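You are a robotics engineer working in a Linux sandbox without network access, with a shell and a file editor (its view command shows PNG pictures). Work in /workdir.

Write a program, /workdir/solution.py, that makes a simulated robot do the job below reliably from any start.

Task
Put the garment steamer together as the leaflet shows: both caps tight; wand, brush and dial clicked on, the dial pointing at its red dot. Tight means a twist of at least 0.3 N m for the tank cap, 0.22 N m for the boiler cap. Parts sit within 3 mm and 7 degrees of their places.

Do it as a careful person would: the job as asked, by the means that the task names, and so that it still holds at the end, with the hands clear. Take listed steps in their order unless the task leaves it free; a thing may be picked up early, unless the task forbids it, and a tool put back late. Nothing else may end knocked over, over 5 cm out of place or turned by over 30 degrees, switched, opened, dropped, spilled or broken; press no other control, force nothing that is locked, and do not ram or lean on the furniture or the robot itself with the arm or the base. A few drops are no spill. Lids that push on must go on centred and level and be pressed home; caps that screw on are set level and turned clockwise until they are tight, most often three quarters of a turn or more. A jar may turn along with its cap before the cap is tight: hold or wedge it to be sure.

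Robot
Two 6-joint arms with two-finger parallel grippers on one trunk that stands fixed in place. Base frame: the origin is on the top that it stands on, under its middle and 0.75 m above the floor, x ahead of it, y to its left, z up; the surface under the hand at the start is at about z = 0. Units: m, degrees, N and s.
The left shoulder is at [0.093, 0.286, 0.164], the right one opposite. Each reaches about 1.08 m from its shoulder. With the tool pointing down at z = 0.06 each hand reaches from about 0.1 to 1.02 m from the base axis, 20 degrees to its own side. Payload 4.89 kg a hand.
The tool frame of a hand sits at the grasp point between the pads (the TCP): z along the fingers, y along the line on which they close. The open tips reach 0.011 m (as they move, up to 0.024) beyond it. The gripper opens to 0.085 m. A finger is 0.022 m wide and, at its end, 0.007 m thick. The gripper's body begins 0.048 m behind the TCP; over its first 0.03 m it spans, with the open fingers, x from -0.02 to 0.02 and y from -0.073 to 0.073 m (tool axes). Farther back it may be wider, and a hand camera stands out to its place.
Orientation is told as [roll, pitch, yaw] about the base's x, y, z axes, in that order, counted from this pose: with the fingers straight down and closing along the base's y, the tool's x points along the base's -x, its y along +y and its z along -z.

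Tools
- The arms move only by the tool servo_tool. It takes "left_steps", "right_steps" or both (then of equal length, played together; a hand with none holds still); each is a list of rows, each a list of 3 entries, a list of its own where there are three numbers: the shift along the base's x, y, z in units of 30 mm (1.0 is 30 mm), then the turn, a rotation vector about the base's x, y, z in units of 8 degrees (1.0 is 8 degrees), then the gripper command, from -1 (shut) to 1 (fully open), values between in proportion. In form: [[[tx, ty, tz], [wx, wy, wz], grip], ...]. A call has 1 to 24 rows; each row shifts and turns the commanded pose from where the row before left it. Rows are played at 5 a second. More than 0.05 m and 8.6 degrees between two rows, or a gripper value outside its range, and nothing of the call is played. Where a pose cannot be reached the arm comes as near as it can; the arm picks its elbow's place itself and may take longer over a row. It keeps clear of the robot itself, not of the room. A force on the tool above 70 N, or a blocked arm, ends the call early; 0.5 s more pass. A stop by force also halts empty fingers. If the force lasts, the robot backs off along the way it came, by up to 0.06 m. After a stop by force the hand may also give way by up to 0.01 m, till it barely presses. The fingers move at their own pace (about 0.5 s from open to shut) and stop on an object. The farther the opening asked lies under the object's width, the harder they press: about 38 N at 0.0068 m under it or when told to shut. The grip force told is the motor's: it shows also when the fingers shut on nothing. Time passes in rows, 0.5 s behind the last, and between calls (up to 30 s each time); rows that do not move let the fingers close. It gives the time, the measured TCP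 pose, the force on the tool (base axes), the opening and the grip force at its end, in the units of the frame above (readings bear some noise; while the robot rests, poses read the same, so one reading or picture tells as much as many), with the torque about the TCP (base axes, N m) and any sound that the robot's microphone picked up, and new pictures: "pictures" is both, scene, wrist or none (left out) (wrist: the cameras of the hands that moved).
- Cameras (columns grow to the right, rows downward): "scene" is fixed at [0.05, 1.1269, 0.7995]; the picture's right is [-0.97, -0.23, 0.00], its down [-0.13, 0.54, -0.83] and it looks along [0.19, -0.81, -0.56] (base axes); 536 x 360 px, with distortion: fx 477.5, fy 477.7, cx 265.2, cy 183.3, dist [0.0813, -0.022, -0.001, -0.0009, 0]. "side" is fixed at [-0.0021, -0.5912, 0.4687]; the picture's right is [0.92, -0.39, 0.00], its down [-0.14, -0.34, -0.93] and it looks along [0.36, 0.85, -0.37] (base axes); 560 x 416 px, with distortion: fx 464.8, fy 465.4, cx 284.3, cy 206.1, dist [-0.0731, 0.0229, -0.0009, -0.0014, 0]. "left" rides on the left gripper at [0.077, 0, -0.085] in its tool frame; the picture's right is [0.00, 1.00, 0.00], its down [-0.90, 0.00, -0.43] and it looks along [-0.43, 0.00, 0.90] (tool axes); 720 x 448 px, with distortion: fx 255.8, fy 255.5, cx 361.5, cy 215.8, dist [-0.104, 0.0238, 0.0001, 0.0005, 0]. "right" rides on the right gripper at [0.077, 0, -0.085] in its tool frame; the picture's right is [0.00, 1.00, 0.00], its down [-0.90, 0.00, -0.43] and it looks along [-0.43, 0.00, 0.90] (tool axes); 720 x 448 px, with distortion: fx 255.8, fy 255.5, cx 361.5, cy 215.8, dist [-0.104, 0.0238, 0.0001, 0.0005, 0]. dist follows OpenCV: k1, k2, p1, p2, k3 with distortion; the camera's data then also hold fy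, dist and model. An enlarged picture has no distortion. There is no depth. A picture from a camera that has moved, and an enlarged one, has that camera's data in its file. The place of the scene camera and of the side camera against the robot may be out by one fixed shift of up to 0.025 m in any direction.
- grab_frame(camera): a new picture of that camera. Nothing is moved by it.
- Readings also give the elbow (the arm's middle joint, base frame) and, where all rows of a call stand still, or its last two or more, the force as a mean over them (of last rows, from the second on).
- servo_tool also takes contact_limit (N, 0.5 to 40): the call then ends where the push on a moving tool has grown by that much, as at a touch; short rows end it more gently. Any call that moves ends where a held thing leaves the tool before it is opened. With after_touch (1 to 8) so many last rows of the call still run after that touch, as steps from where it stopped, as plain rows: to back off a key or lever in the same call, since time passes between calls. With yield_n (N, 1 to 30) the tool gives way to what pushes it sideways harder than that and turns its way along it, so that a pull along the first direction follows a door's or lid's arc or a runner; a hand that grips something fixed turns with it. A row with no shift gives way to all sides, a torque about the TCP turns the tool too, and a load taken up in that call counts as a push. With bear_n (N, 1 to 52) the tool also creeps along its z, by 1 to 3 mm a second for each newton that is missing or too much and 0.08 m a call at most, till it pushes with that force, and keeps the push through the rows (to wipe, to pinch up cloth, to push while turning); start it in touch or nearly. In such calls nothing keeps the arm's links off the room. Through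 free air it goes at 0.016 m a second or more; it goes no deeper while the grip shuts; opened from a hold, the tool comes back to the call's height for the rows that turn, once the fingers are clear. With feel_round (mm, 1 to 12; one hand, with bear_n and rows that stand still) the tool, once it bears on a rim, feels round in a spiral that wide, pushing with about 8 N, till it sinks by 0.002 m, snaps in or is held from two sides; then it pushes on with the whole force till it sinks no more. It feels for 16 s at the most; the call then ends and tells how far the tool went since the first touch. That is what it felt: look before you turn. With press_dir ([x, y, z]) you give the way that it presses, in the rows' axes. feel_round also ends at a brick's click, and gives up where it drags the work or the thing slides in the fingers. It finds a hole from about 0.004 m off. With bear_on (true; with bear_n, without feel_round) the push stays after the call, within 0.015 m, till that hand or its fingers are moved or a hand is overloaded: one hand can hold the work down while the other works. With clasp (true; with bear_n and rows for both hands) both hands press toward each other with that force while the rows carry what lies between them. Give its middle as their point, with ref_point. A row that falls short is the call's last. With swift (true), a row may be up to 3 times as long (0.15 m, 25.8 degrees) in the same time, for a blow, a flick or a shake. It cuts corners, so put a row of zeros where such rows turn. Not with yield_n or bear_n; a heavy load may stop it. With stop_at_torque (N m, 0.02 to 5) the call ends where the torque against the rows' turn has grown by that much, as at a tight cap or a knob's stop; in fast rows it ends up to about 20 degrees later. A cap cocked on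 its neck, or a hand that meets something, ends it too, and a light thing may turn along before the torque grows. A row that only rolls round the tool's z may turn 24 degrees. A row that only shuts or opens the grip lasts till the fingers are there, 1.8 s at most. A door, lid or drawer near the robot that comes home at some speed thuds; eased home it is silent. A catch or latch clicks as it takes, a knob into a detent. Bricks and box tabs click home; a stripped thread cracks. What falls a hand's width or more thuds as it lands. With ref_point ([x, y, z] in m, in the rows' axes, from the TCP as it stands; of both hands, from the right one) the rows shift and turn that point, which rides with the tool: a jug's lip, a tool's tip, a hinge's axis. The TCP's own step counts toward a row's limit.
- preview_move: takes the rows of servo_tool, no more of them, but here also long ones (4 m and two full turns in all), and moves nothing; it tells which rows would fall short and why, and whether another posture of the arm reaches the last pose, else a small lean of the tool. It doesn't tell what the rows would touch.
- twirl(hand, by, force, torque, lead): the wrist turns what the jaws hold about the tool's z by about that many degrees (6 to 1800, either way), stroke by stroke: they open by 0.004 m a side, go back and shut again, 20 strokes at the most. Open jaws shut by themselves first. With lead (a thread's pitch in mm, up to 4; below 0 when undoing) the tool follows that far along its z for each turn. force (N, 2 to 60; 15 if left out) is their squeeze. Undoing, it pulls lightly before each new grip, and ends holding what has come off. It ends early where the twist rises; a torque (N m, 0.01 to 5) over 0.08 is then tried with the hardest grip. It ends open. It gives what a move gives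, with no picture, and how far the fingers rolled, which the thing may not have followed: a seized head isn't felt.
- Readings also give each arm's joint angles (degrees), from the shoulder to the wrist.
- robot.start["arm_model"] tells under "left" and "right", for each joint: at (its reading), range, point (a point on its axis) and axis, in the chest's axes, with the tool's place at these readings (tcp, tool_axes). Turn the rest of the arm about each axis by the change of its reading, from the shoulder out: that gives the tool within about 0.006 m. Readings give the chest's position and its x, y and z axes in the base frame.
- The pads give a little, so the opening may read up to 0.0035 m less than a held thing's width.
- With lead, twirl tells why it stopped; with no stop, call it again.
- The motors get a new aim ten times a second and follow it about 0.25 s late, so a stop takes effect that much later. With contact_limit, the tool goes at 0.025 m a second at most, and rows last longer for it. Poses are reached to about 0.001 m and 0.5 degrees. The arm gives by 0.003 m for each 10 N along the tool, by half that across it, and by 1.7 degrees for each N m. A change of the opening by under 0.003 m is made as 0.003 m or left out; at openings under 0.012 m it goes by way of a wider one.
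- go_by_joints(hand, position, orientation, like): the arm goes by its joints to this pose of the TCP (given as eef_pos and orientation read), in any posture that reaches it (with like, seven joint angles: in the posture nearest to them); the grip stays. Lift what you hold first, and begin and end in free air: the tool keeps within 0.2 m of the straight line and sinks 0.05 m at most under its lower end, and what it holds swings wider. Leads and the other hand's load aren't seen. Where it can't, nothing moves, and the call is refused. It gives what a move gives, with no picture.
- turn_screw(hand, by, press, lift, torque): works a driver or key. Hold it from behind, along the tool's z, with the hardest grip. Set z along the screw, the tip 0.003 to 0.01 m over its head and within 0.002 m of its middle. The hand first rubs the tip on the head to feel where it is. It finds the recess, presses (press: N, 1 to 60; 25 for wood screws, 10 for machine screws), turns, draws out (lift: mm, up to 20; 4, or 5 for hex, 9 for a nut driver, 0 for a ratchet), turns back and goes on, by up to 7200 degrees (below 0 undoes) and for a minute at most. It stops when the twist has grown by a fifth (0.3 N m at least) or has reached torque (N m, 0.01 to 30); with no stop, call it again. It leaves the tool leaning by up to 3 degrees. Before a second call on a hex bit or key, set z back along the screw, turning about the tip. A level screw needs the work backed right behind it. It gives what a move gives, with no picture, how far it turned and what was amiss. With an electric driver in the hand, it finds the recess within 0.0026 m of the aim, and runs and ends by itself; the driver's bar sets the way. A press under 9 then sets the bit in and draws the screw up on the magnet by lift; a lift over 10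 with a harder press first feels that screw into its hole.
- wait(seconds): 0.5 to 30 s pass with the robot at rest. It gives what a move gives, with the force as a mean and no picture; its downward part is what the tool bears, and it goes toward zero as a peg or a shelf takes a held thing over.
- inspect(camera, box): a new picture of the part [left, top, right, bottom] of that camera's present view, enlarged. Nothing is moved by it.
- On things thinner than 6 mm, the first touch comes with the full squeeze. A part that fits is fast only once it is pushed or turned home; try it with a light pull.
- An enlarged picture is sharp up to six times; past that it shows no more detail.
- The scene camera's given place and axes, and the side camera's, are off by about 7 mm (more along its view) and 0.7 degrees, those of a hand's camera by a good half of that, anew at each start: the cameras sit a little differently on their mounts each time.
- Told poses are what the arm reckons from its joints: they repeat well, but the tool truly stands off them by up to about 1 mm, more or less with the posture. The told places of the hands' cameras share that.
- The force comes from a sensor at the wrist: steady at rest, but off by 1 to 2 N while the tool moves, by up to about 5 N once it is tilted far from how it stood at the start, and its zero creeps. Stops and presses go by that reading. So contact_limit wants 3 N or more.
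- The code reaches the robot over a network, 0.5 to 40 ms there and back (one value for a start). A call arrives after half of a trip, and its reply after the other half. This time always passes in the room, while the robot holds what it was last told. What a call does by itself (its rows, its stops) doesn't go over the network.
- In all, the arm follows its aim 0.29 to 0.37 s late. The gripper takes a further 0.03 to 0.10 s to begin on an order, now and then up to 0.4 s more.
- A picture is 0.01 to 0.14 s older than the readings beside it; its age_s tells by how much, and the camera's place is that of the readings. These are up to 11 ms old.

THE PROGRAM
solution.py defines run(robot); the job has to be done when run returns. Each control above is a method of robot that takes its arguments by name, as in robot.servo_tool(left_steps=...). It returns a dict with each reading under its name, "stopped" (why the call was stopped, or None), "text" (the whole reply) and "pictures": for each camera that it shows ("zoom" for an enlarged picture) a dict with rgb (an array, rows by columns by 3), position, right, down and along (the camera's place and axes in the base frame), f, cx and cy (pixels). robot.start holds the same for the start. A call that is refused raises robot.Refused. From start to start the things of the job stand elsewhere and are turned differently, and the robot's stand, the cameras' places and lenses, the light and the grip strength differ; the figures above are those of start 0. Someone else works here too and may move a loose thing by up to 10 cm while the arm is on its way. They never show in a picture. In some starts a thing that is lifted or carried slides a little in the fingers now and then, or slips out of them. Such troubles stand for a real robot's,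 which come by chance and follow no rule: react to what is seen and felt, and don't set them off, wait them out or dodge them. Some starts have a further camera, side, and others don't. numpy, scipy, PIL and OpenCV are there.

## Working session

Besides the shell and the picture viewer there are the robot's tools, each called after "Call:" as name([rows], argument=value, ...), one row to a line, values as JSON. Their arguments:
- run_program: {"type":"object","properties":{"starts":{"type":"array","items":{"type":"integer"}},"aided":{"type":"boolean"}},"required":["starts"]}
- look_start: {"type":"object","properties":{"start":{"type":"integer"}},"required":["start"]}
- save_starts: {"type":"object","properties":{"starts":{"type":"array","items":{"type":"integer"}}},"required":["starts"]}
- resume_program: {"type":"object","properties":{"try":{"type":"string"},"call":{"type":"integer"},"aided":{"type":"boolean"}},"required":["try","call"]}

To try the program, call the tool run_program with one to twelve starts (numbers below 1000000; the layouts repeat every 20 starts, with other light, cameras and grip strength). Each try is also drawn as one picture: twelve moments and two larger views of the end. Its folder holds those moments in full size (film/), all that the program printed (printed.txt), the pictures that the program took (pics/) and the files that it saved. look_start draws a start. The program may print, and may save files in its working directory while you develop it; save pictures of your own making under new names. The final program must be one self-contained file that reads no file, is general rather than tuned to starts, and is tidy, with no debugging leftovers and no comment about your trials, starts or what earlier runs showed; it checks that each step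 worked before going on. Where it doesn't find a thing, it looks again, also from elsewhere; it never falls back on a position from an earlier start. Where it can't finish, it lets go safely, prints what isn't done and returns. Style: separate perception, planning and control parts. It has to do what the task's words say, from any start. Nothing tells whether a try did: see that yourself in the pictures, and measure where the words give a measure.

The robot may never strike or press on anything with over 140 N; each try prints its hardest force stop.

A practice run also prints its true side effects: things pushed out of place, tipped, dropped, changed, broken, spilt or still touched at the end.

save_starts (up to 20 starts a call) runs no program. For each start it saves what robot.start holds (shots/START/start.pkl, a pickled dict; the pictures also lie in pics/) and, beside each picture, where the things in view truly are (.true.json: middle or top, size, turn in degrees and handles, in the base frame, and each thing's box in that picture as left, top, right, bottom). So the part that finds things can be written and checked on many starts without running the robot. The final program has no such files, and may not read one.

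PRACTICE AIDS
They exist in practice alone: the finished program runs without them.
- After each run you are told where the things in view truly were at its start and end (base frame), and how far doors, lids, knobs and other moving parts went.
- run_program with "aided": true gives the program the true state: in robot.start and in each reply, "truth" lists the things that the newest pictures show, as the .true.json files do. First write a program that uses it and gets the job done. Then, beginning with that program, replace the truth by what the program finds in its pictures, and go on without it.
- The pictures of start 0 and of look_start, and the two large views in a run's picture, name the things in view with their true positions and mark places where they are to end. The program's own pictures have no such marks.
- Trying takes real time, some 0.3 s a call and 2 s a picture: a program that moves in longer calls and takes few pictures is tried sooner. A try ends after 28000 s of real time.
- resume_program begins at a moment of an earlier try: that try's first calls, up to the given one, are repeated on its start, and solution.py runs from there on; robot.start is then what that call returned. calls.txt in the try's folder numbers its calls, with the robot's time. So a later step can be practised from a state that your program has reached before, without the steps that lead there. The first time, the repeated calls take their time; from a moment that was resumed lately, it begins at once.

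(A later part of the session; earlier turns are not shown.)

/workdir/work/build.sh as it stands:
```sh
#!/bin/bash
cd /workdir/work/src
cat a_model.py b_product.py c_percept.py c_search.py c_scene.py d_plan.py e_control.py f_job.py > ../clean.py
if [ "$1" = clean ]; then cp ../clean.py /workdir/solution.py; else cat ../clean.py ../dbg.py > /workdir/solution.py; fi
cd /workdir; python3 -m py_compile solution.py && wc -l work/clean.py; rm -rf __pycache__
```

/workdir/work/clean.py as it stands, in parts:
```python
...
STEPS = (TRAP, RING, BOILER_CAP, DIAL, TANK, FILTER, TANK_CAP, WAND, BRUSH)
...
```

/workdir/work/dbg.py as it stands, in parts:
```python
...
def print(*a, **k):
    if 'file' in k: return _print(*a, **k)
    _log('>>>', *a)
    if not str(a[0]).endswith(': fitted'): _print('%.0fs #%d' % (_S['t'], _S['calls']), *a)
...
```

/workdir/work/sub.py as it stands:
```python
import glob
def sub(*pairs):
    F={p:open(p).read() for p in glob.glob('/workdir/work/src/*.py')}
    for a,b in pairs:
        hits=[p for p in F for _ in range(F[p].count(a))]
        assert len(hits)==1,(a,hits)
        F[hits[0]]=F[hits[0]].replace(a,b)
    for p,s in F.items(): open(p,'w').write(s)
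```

```bash
cd /workdir/work; sed -n 1420,1764p clean.py
```

```text
        """Swings the idle arm round to the back, away from the bench."""
        self.arm.move(shift(0.33, 0, 0.3) @ DOWN)
        for pan, reach in ((15, 0.33), (65, 0.33), (115, 0.33), (165, 0.42)):
            self.idle_arm.move(self.idle_arm.wrist.swung(pan, reach, 0.36))

    def go(self, goal):
        for waypoint in self.planner.route(self.arm.aim, goal, self.arm.gap):
            self.arm.move(waypoint, 30 * MM if self.scene.load else 48 * MM)
            self.check_grip()

    def view(self, points=None):
        return self.camera.view(points, self.scene.load)

    def look(self, points, azimuth, back=0.02, height=0.13):
        """A view of the points from above, with the camera `back` from them towards `azimuth`."""
        top = np.r_[points.mean(0)[:2], points[:, 2].max()]
        self.go(self.planner.vantage(top, azimuth, back, height, self.arm.gap))
        return self.view(points)

    def survey(self, wanted):
        """Looks the bench over and notes where the things are, until the wanted one is among them."""
        views = []
        for stations in STATIONS:
            for x, y, yaw in stations:
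                self.go(self.planner.clear_above(shift(x, y, STATION_HEIGHT) @ turn(z=yaw) @ DOWN, self.arm.gap))
                views.append(self.view())
            if wanted is BASE and not self.scene.find_base(views):
                continue
            if not self.calibrated:
                self.calibrate(views)
            self.scene.find_parts(views, wanted)
            if wanted in self.scene.poses:
                return
        raise Trouble(f"the {wanted.name} is nowhere to be seen")

    def calibrate(self, views):
        """Learns how the camera sits on the hand and how it shows white, from views of the base from four sides."""
        middle = apply(self.scene.poses[BASE], np.array([0, 0, 0.05]))
        around = []
        for azimuth in (120, 210, 300, 20):
            self.go(self.planner.vantage(middle, azimuth, 0.03, 0.2, self.arm.gap))
            around.append(self.view())
        mount = self.scene.calibrate(views + around)
        if mount is None:
            raise Trouble("the base did not stay in its place")
        self.camera.mount, self.calibrated = mount, True
        self.camera.tint = tint_of(BASE.shape, self.scene.poses[BASE], around)
        for view in views:
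            view.balance(self.camera.tint)

    def locate(self, part):
        """Measures a part from above, after a new search if it has moved. Returns the view."""
        for _ in range(3):
            if part not in self.scene.poses:
                self.survey(part)
            hold, T = self.planner.hold(part, self.arm.pose), self.scene.poses[part]
            view = self.look(part.shape.box(T, 10 * MM), heading((hold.tool_at(T) if hold else self.arm.pose)[:, 0]))
            if self.scene.confirm(part, [view]):
                return view
        raise Trouble("it is not where it seemed to be")

    def find_front(self, part, overhead):
        """Tells front from back, with looks from the sides until one shows the marks."""
        views, sides = [overhead], [self.scene.poses[part] @ turn(z=angle) for angle in (0, 180)]
        for T in sorted(sides, key=lambda T: T[0, :3] @ part.marks.normal):
            if self.scene.face(part, views) > UNDECIDED:
                return
            spots = apply(T, np.array(part.marks.spots) * MM)
            region = np.r_[spots - 0.02, spots + 0.02]
            views.append(self.look(region, heading(T[:3, :3] @ part.marks.normal), 0.11, 0.11))
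        if not self.scene.face(part, views):
            raise Trouble("its front cannot be told from its back")

    # Handling

    def take(self, part):
        """Finds a part and closes the fingers on it."""
        scene, arm = self.scene, self.arm
        overhead = self.locate(part)
        if part.marks and (tilt(scene.poses[part]) < LEAN or part.holder):
            self.find_front(part, overhead)
        hold = self.planner.hold(part, arm.pose, functools.partial(unevenness, overhead))
        if hold is None:
            raise Trouble("it cannot be reached")
        arm.set_opening(hold.grip.open_gap)
        self.go(stand_off(hold, scene.poses[part]))
        if not scene.confirm(part, [overhead, self.view(part.shape.box(scene.poses[part], 6 * MM))]):
            raise Trouble("it has moved")
        T = scene.poses[part]
        goal = hold.tool_at(T)
        if arm.probe(goal, 6, 5 * MM) and np.linalg.norm((goal - arm.pose)[:3, 3]) > hold.depth / 4:
            self.planner.blocked.append(goal)
            raise Trouble("the fingers met something")
        # The tips reach further as they close; if that may be onto a tray's rim, the arm gets time to give.
        stages = 5 if gripper(hold.grip.held_gap).lowest(goal) < Planner.RIM - MM else 1
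        for opening in np.linspace(arm.opening, (hold.grip.width - hold.grip.squeeze) * MM, stages + 1)[1:]:
            arm.set_opening(opening)
        # The pads centre and square the part; along them it stays as it stood.
        error = inv(arm.pose) @ goal
        hold.pose = shift(error[0, 3], 0, error[2, 3]) @ turn(y=rotation_vector(error)[1]) @ hold.pose
        scene.origins.setdefault(part, scene.poses.pop(part))
        scene.load = hold
        self.check_grip()
        if hold.grip.soft and T[2, 3] < Planner.RIM:
            self.check_free(T)

    def check_grip(self):
        load, arm = self.scene.load, self.arm
        if load and not (arm.gripping and load.grip.held_gap - 4 * MM < arm.gap < (load.grip.width + 4) * MM):
            self.scene.lose_load()
            raise Trouble("it is not properly in the fingers")

    def check_free(self, T):
        """A soft part that does not give in the fingers, even when lifted a little, is stuck and is left at T."""
        arm, grip = self.arm, self.scene.load.grip
        if arm.gap > grip.held_gap + 8 * MM:
            arm.lift(6 * MM)
            if arm.gap > grip.held_gap + 8 * MM:
                arm.lift(-6 * MM)
                self.release(T)
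                raise Trouble("it is stuck fast where it lies")

    def check_load(self):
        """Looks how the load sits in the fingers. One that has nearly slid out is to be taken anew."""
        load = self.scene.load
        view = self.view(load.part.shape.box(self.arm.pose @ shift(z=6 * MM) @ load.pose, 8 * MM))
        self.scene.measure_load(view, self.arm.gap)
        if load.rest is None and load.depth < 4 * MM:
            load.rest = np.eye(4)
            raise Trouble("it has slid too far in the fingers")

    def lift_off(self):
        """Lifts the load clear; one that is caught is let down again and left."""
        arm, start = self.arm, self.arm.aim
        if arm.probe(raised(start, 0.025), 10, 5 * MM):
            arm.move(start, 5 * MM)
            self.release(arm.pose @ self.scene.load.pose)
            raise Trouble("it is caught on something")
        self.check_grip()

    def set_down(self):
        """Puts the load into its holder or down on a free, level place, the way up that its hold says."""
        load, arm = self.scene.load, self.arm
        landing = self.planner.landing(load, arm.pose @ load.pose)
        at_origin = np.allclose(landing[:, 3], self.scene.origins[load.part][:, 3])
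        rim = load.part.holder.high[2] if load.part.holder and at_origin else 0
        self.lift_off()
        self.go(raised(load.tool_at(landing), rim + 0.02))
        self.check_load()
        self.go(raised(load.tool_at(landing), rim + 0.012))
        arm.probe(raised(load.tool_at(landing), -8 * MM), 4, 3 * MM)
        if 0 < rim < 2 * (arm.pose @ load.pose - landing)[2, 3]:
            arm.feel_in(8)
        self.release(raised(landing, max((arm.pose @ load.pose - landing)[2, 3] - 2 * MM, 0)))

    def release(self, T):
        """Opens the fingers from the load, which is left at T, and draws the hand back."""
        load, arm = self.scene.load, self.arm
        self.scene.load, self.scene.poses[load.part] = None, T
        arm.set_opening(max(arm.opening, load.grip.open_gap))
        arm.move(arm.aim @ shift(z=-load.depth - 14 * MM), 15 * MM)

    def back_off(self):
        """Brings the hand into free air after trouble. A part that is caught is left where it is."""
        scene, arm = self.scene, self.arm
        if scene.load and not arm.gripping:
            scene.lose_load()
        if scene.load and scene.load.grip.soft and arm.slipped:
            scene.load.rest = np.eye(4)
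        if arm.gripping and not scene.load:
            arm.set_opening(min(arm.gap + 10 * MM, FULL_GAP))
        if arm.probe(arm.aim @ shift(z=-0.04), 10, 5 * MM) and scene.load:
            self.release(arm.pose @ scene.load.pose)

    # Fitting

    def site(self, part):
        """Points round the place where a part meets its host."""
        reach = part.shape.high[:2].max() + 20 * MM
        corners = np.array(list(itertools.product((-reach, reach), (-reach, reach), (part.entry * MM,))))
        return apply(self.scene.seat(part), corners)

    def load_is_down(self):
        """Whether the load has gone into its place as far as it does before it is fastened."""
        load = self.scene.load
        return self.arm.clicked or self.scene.misfit(load.part, self.arm.pose @ load.pose)[1] < load.part.loose + 2.5

    def insert(self, part):
        """Carries the load over its host, lines it up by sight and lowers it until it rests."""
        scene, arm = self.scene, self.arm
        self.lift_off()
        arm.clicked = False

        def above_seat(height):
            return scene.load.tool_at(scene.seat(part) @ shift(z=height * MM) @ spin)

        for _ in range(3):
            spin = self.planner.spin(arm.pose)
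            overhead = self.look(self.site(part), heading(above_seat(0)[:, 0]), 0)
            self.check_load()
            if scene.confirm_host(part.host, [overhead]):
                break
            self.survey(BASE)
        for _ in range(3):
            self.go(above_seat(part.entry + 10))
            self.check_load()
            if not scene.confirm_host(part.host, [overhead, self.view(self.site(part))]):
                raise Trouble(f"the {part.host.name} is not where it was")
            for height in (part.entry + 3, -4):
                if arm.probe(above_seat(height), 10 if part.clicks else 5, 3 * MM):
                    break
            if not self.load_is_down():
                self.check_grip()
                arm.feel_in(12)
            way_out = max(above_seat(part.entry + 10)[2, 3] - arm.aim[2, 3], 0)
            if self.load_is_down() or arm.probe(raised(arm.aim, way_out), 8, 3 * MM):
                return
            overhead = self.view(self.site(part))
        scene.load.rest = np.eye(4)
        raise Trouble("it does not go on")

    def slide_down(self, part):
        """Levels a held ring that hangs askew on its neck and lowers it; there it does not give in the fingers."""
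        load, arm = self.scene.load, self.arm
        T = arm.pose @ load.pose
        if arm.gap < (load.grip.width - 4) * MM:
            self.release(T)
            raise Trouble("the fingers missed it")
        home = shift(*self.scene.seat(part)[:3, 3]) @ turn(z=heading(T[:, 0]))
        arm.probe(load.tool_at(raised(home, (part.entry - 10) * MM)), 15, 2 * MM)
        arm.probe(load.tool_at(raised(home, -4 * MM)), 5, 3 * MM)
        if self.scene.misfit(part, arm.pose @ load.pose)[1] > 12:
            arm.feel_in(12)

    def screw_on(self, part, fresh):
        """Screws the held cap on with the wrist in line with it; tells whether it came tight."""
        load, arm = self.scene.load, self.arm
        foot = (arm.pose @ load.pose)[:3, 3]
        grip_height = part.grip.tips[2] * MM + tip_reach(part.grip.held_gap)
        square = arm.wrist.pose(foot + grip_height * UP, -UP, arm.wrist.roll(arm.pose))
        if np.linalg.norm((square - arm.pose)[:2, 3]) > MM or tilt(arm.pose) < 179:
            shut = arm.opening
            arm.set_opening(part.grip.open_gap)
            arm.move(square, 3 * MM)
            arm.set_opening(shut)
            load.pose = inv(arm.pose) @ shift(*foot)
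        if fresh:
            arm.start_thread(min(300, Wrist.RANGE - arm.wrist.roll(arm.pose)))
        tight = arm.tighten(part.twist + 0.15, part.pitch)
        self.release(self.scene.seat(part))
        return tight

    def click_on(self, part):
        """Pushes the held part home, with the shut fingers if need be; tells whether it clicked."""
        arm = self.arm
        if not arm.clicked:
            arm.probe(raised(arm.aim, -14 * MM), 17, 2 * MM)
        self.release(self.scene.seat(part))
        if not arm.clicked and tilt(arm.pose) > 165:
            above = arm.aim
            arm.set_opening(0)
            arm.probe(raised(above, -25 * MM), 30, 2 * MM)
            arm.move(above, 10 * MM)
            arm.set_opening(part.grip.open_gap)
        return arm.clicked

    def looks_home(self, part):
        """Checks by sight that a part is in its place; a second look from elsewhere settles a doubt."""
        region = np.r_[self.site(part), part.shape.box(self.scene.seat(part), 10 * MM)]
        first = self.view(region)
        if self.scene.confirm_seated(part, [first]):
            return True
        self.scene.poses.setdefault(part, self.scene.seat(part))
        return self.scene.confirm_seated(part, [first, self.look(region, heading(self.arm.pose[:, 0]) + 90, 0.07)])

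    def install(self, part):
        """Fits one part and checks it by sight; raises Trouble if this attempt fails."""
        scene = self.scene
        for _ in range(4):
            if not scene.load:
                self.take(part)
            T = self.arm.pose @ scene.load.pose
            if scene.load.rest is None or scene.hangs(part, T):
                break
            self.set_down()
        else:
            raise Trouble("it does not stay upright")
        fresh = not scene.aligned(part, T)
        if scene.hangs(part, T):
            self.slide_down(part)
        elif fresh:
            self.insert(part)
        if part.twist:
            fast = self.screw_on(part, fresh)
        elif part.clicks:
            fast = self.click_on(part)
        else:
            fast = True
            self.release(scene.seat(part))
        if not (self.looks_home(part) and fast):
            raise Trouble("it is not home")
        if scene.misfit(part, scene.poses[part])[3] > ANGLE_TOLERANCE:
            self.askew.append(part)  # Pulling it off again would lift the whole steamer.
        scene.fitted.append(part)
        self.arm.clicked = False

    def persist(self, step, thing):
        for _ in range(ATTEMPTS):
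            try:
                return step(thing)
            except Trouble as trouble:
                print(f"{thing.name}: {trouble}")
                with contextlib.suppress(Trouble):
                    self.back_off()
        raise Trouble(f"gave up on the {thing.name}")

    def run(self):
        self.make_room()
        self.persist(self.survey, BASE)
        for part in STEPS:
            self.persist(self.install, part)
            print(f"{part.name}: fitted")

    def withdraw(self):
        """Leaves the hand empty and clear of the things."""
        with contextlib.suppress(Trouble):
            if self.scene.load:
                self.scene.load.rest = np.eye(4) if self.scene.load.rest is None else self.scene.load.rest
                self.set_down()
        with contextlib.suppress(Trouble):
            if self.scene.load:
                self.arm.probe(raised(self.arm.aim, -self.arm.aim[2, 3]), 4)
                self.release(self.arm.pose @ self.scene.load.pose)
            self.arm.lift(0.05)


def run(robot):
    job = Job(robot)
    try:
        job.run()
    except Trouble as trouble:
        print(f"Stopped: {trouble}")
    job.withdraw()
    left = [part.name for part in STEPS if part not in job.scene.fitted] + [f"{part.name} (askew)" for part in job.askew]
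    print(f"Not done: {', '.join(left)}" if left else "The steamer is put together.")
```

```bash
cd /workdir/work; awk 'length>120 {print FILENAME": "FNR": "$0}' src/*.py; python3 - <<'E'
import ast,re,collections
src=open('clean.py').read()
t=ast.parse(src)
defs=[]
for n in ast.walk(t):
    if isinstance(n,(ast.FunctionDef,ast.ClassDef)): defs.append(n.name)
    if isinstance(n,ast.Assign):
        for tg in n.targets:
            for m in ast.walk(tg):
                if isinstance(m,ast.Name): defs.append(m.id)
                if isinstance(m,ast.Attribute): defs.append(m.attr)
    if isinstance(n,ast.arg): defs.append(n.arg)
for d in sorted(set(defs)):
    c=len(re.findall(r'\b'+re.escape(d)+r'\b',src))
    if c<2: print('unused',d)
E
```

```text
src/e_control.py: 49:             if np.linalg.norm(steps[:, :3], axis=1).max() <= stride and np.linalg.norm(steps[:, 3:], axis=1).max() < 8.4:
src/f_job.py: 9:             [(0.4, -0.1, 90), (0.2, -0.1, 90), (0.42, 0.08, 180), (0.25, 0.08, 180), (0.2, 0.26, -90), (0.38, 0.26, -90)])
src/f_job.py: 369:     left = [part.name for part in STEPS if part not in job.scene.fitted] + [f"{part.name} (askew)" for part in job.askew]
```

```bash
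cd /workdir/work; python3 - <<'E'
from sub import sub
sub(("""            if np.linalg.norm(steps[:, :3], axis=1).max() <= stride and np.linalg.norm(steps[:, 3:], axis=1).max() < 8.4:
                return steps""","""            longest, widest = np.linalg.norm(steps.reshape(-1, 2, 3), axis=2).max(0)
            if longest <= stride and widest < 8.4:
                return steps"""),
("""STATIONS = ([(0.3, 0.26, 0), (0.4, 0.26, 0), (0.4, 0.08, 0), (0.3, 0.08, 0), (0.3, -0.1, 0), (0.4, -0.1, 0)],
            [(0.4, -0.1, 90), (0.2, -0.1, 90), (0.42, 0.08, 180), (0.25, 0.08, 180), (0.2, 0.26, -90), (0.38, 0.26, -90)])""",
"""STATIONS = (
    [(0.3, 0.26, 0), (0.4, 0.26, 0), (0.4, 0.08, 0), (0.3, 0.08, 0), (0.3, -0.1, 0), (0.4, -0.1, 0)],
    [(0.4, -0.1, 90), (0.2, -0.1, 90), (0.42, 0.08, 180), (0.25, 0.08, 180), (0.2, 0.26, -90), (0.38, 0.26, -90)])"""),
("""    left = [part.name for part in STEPS if part not in job.scene.fitted] + [f"{part.name} (askew)" for part in job.askew]
""","""    left = [part.name for part in STEPS if part not in job.scene.fitted]
    left += [f"{part.name} (askew)" for part in job.askew]
"""))
E
./build.sh; awk 'length>120' clean.py | wc -l
```

```text
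1767 work/clean.py
0
```

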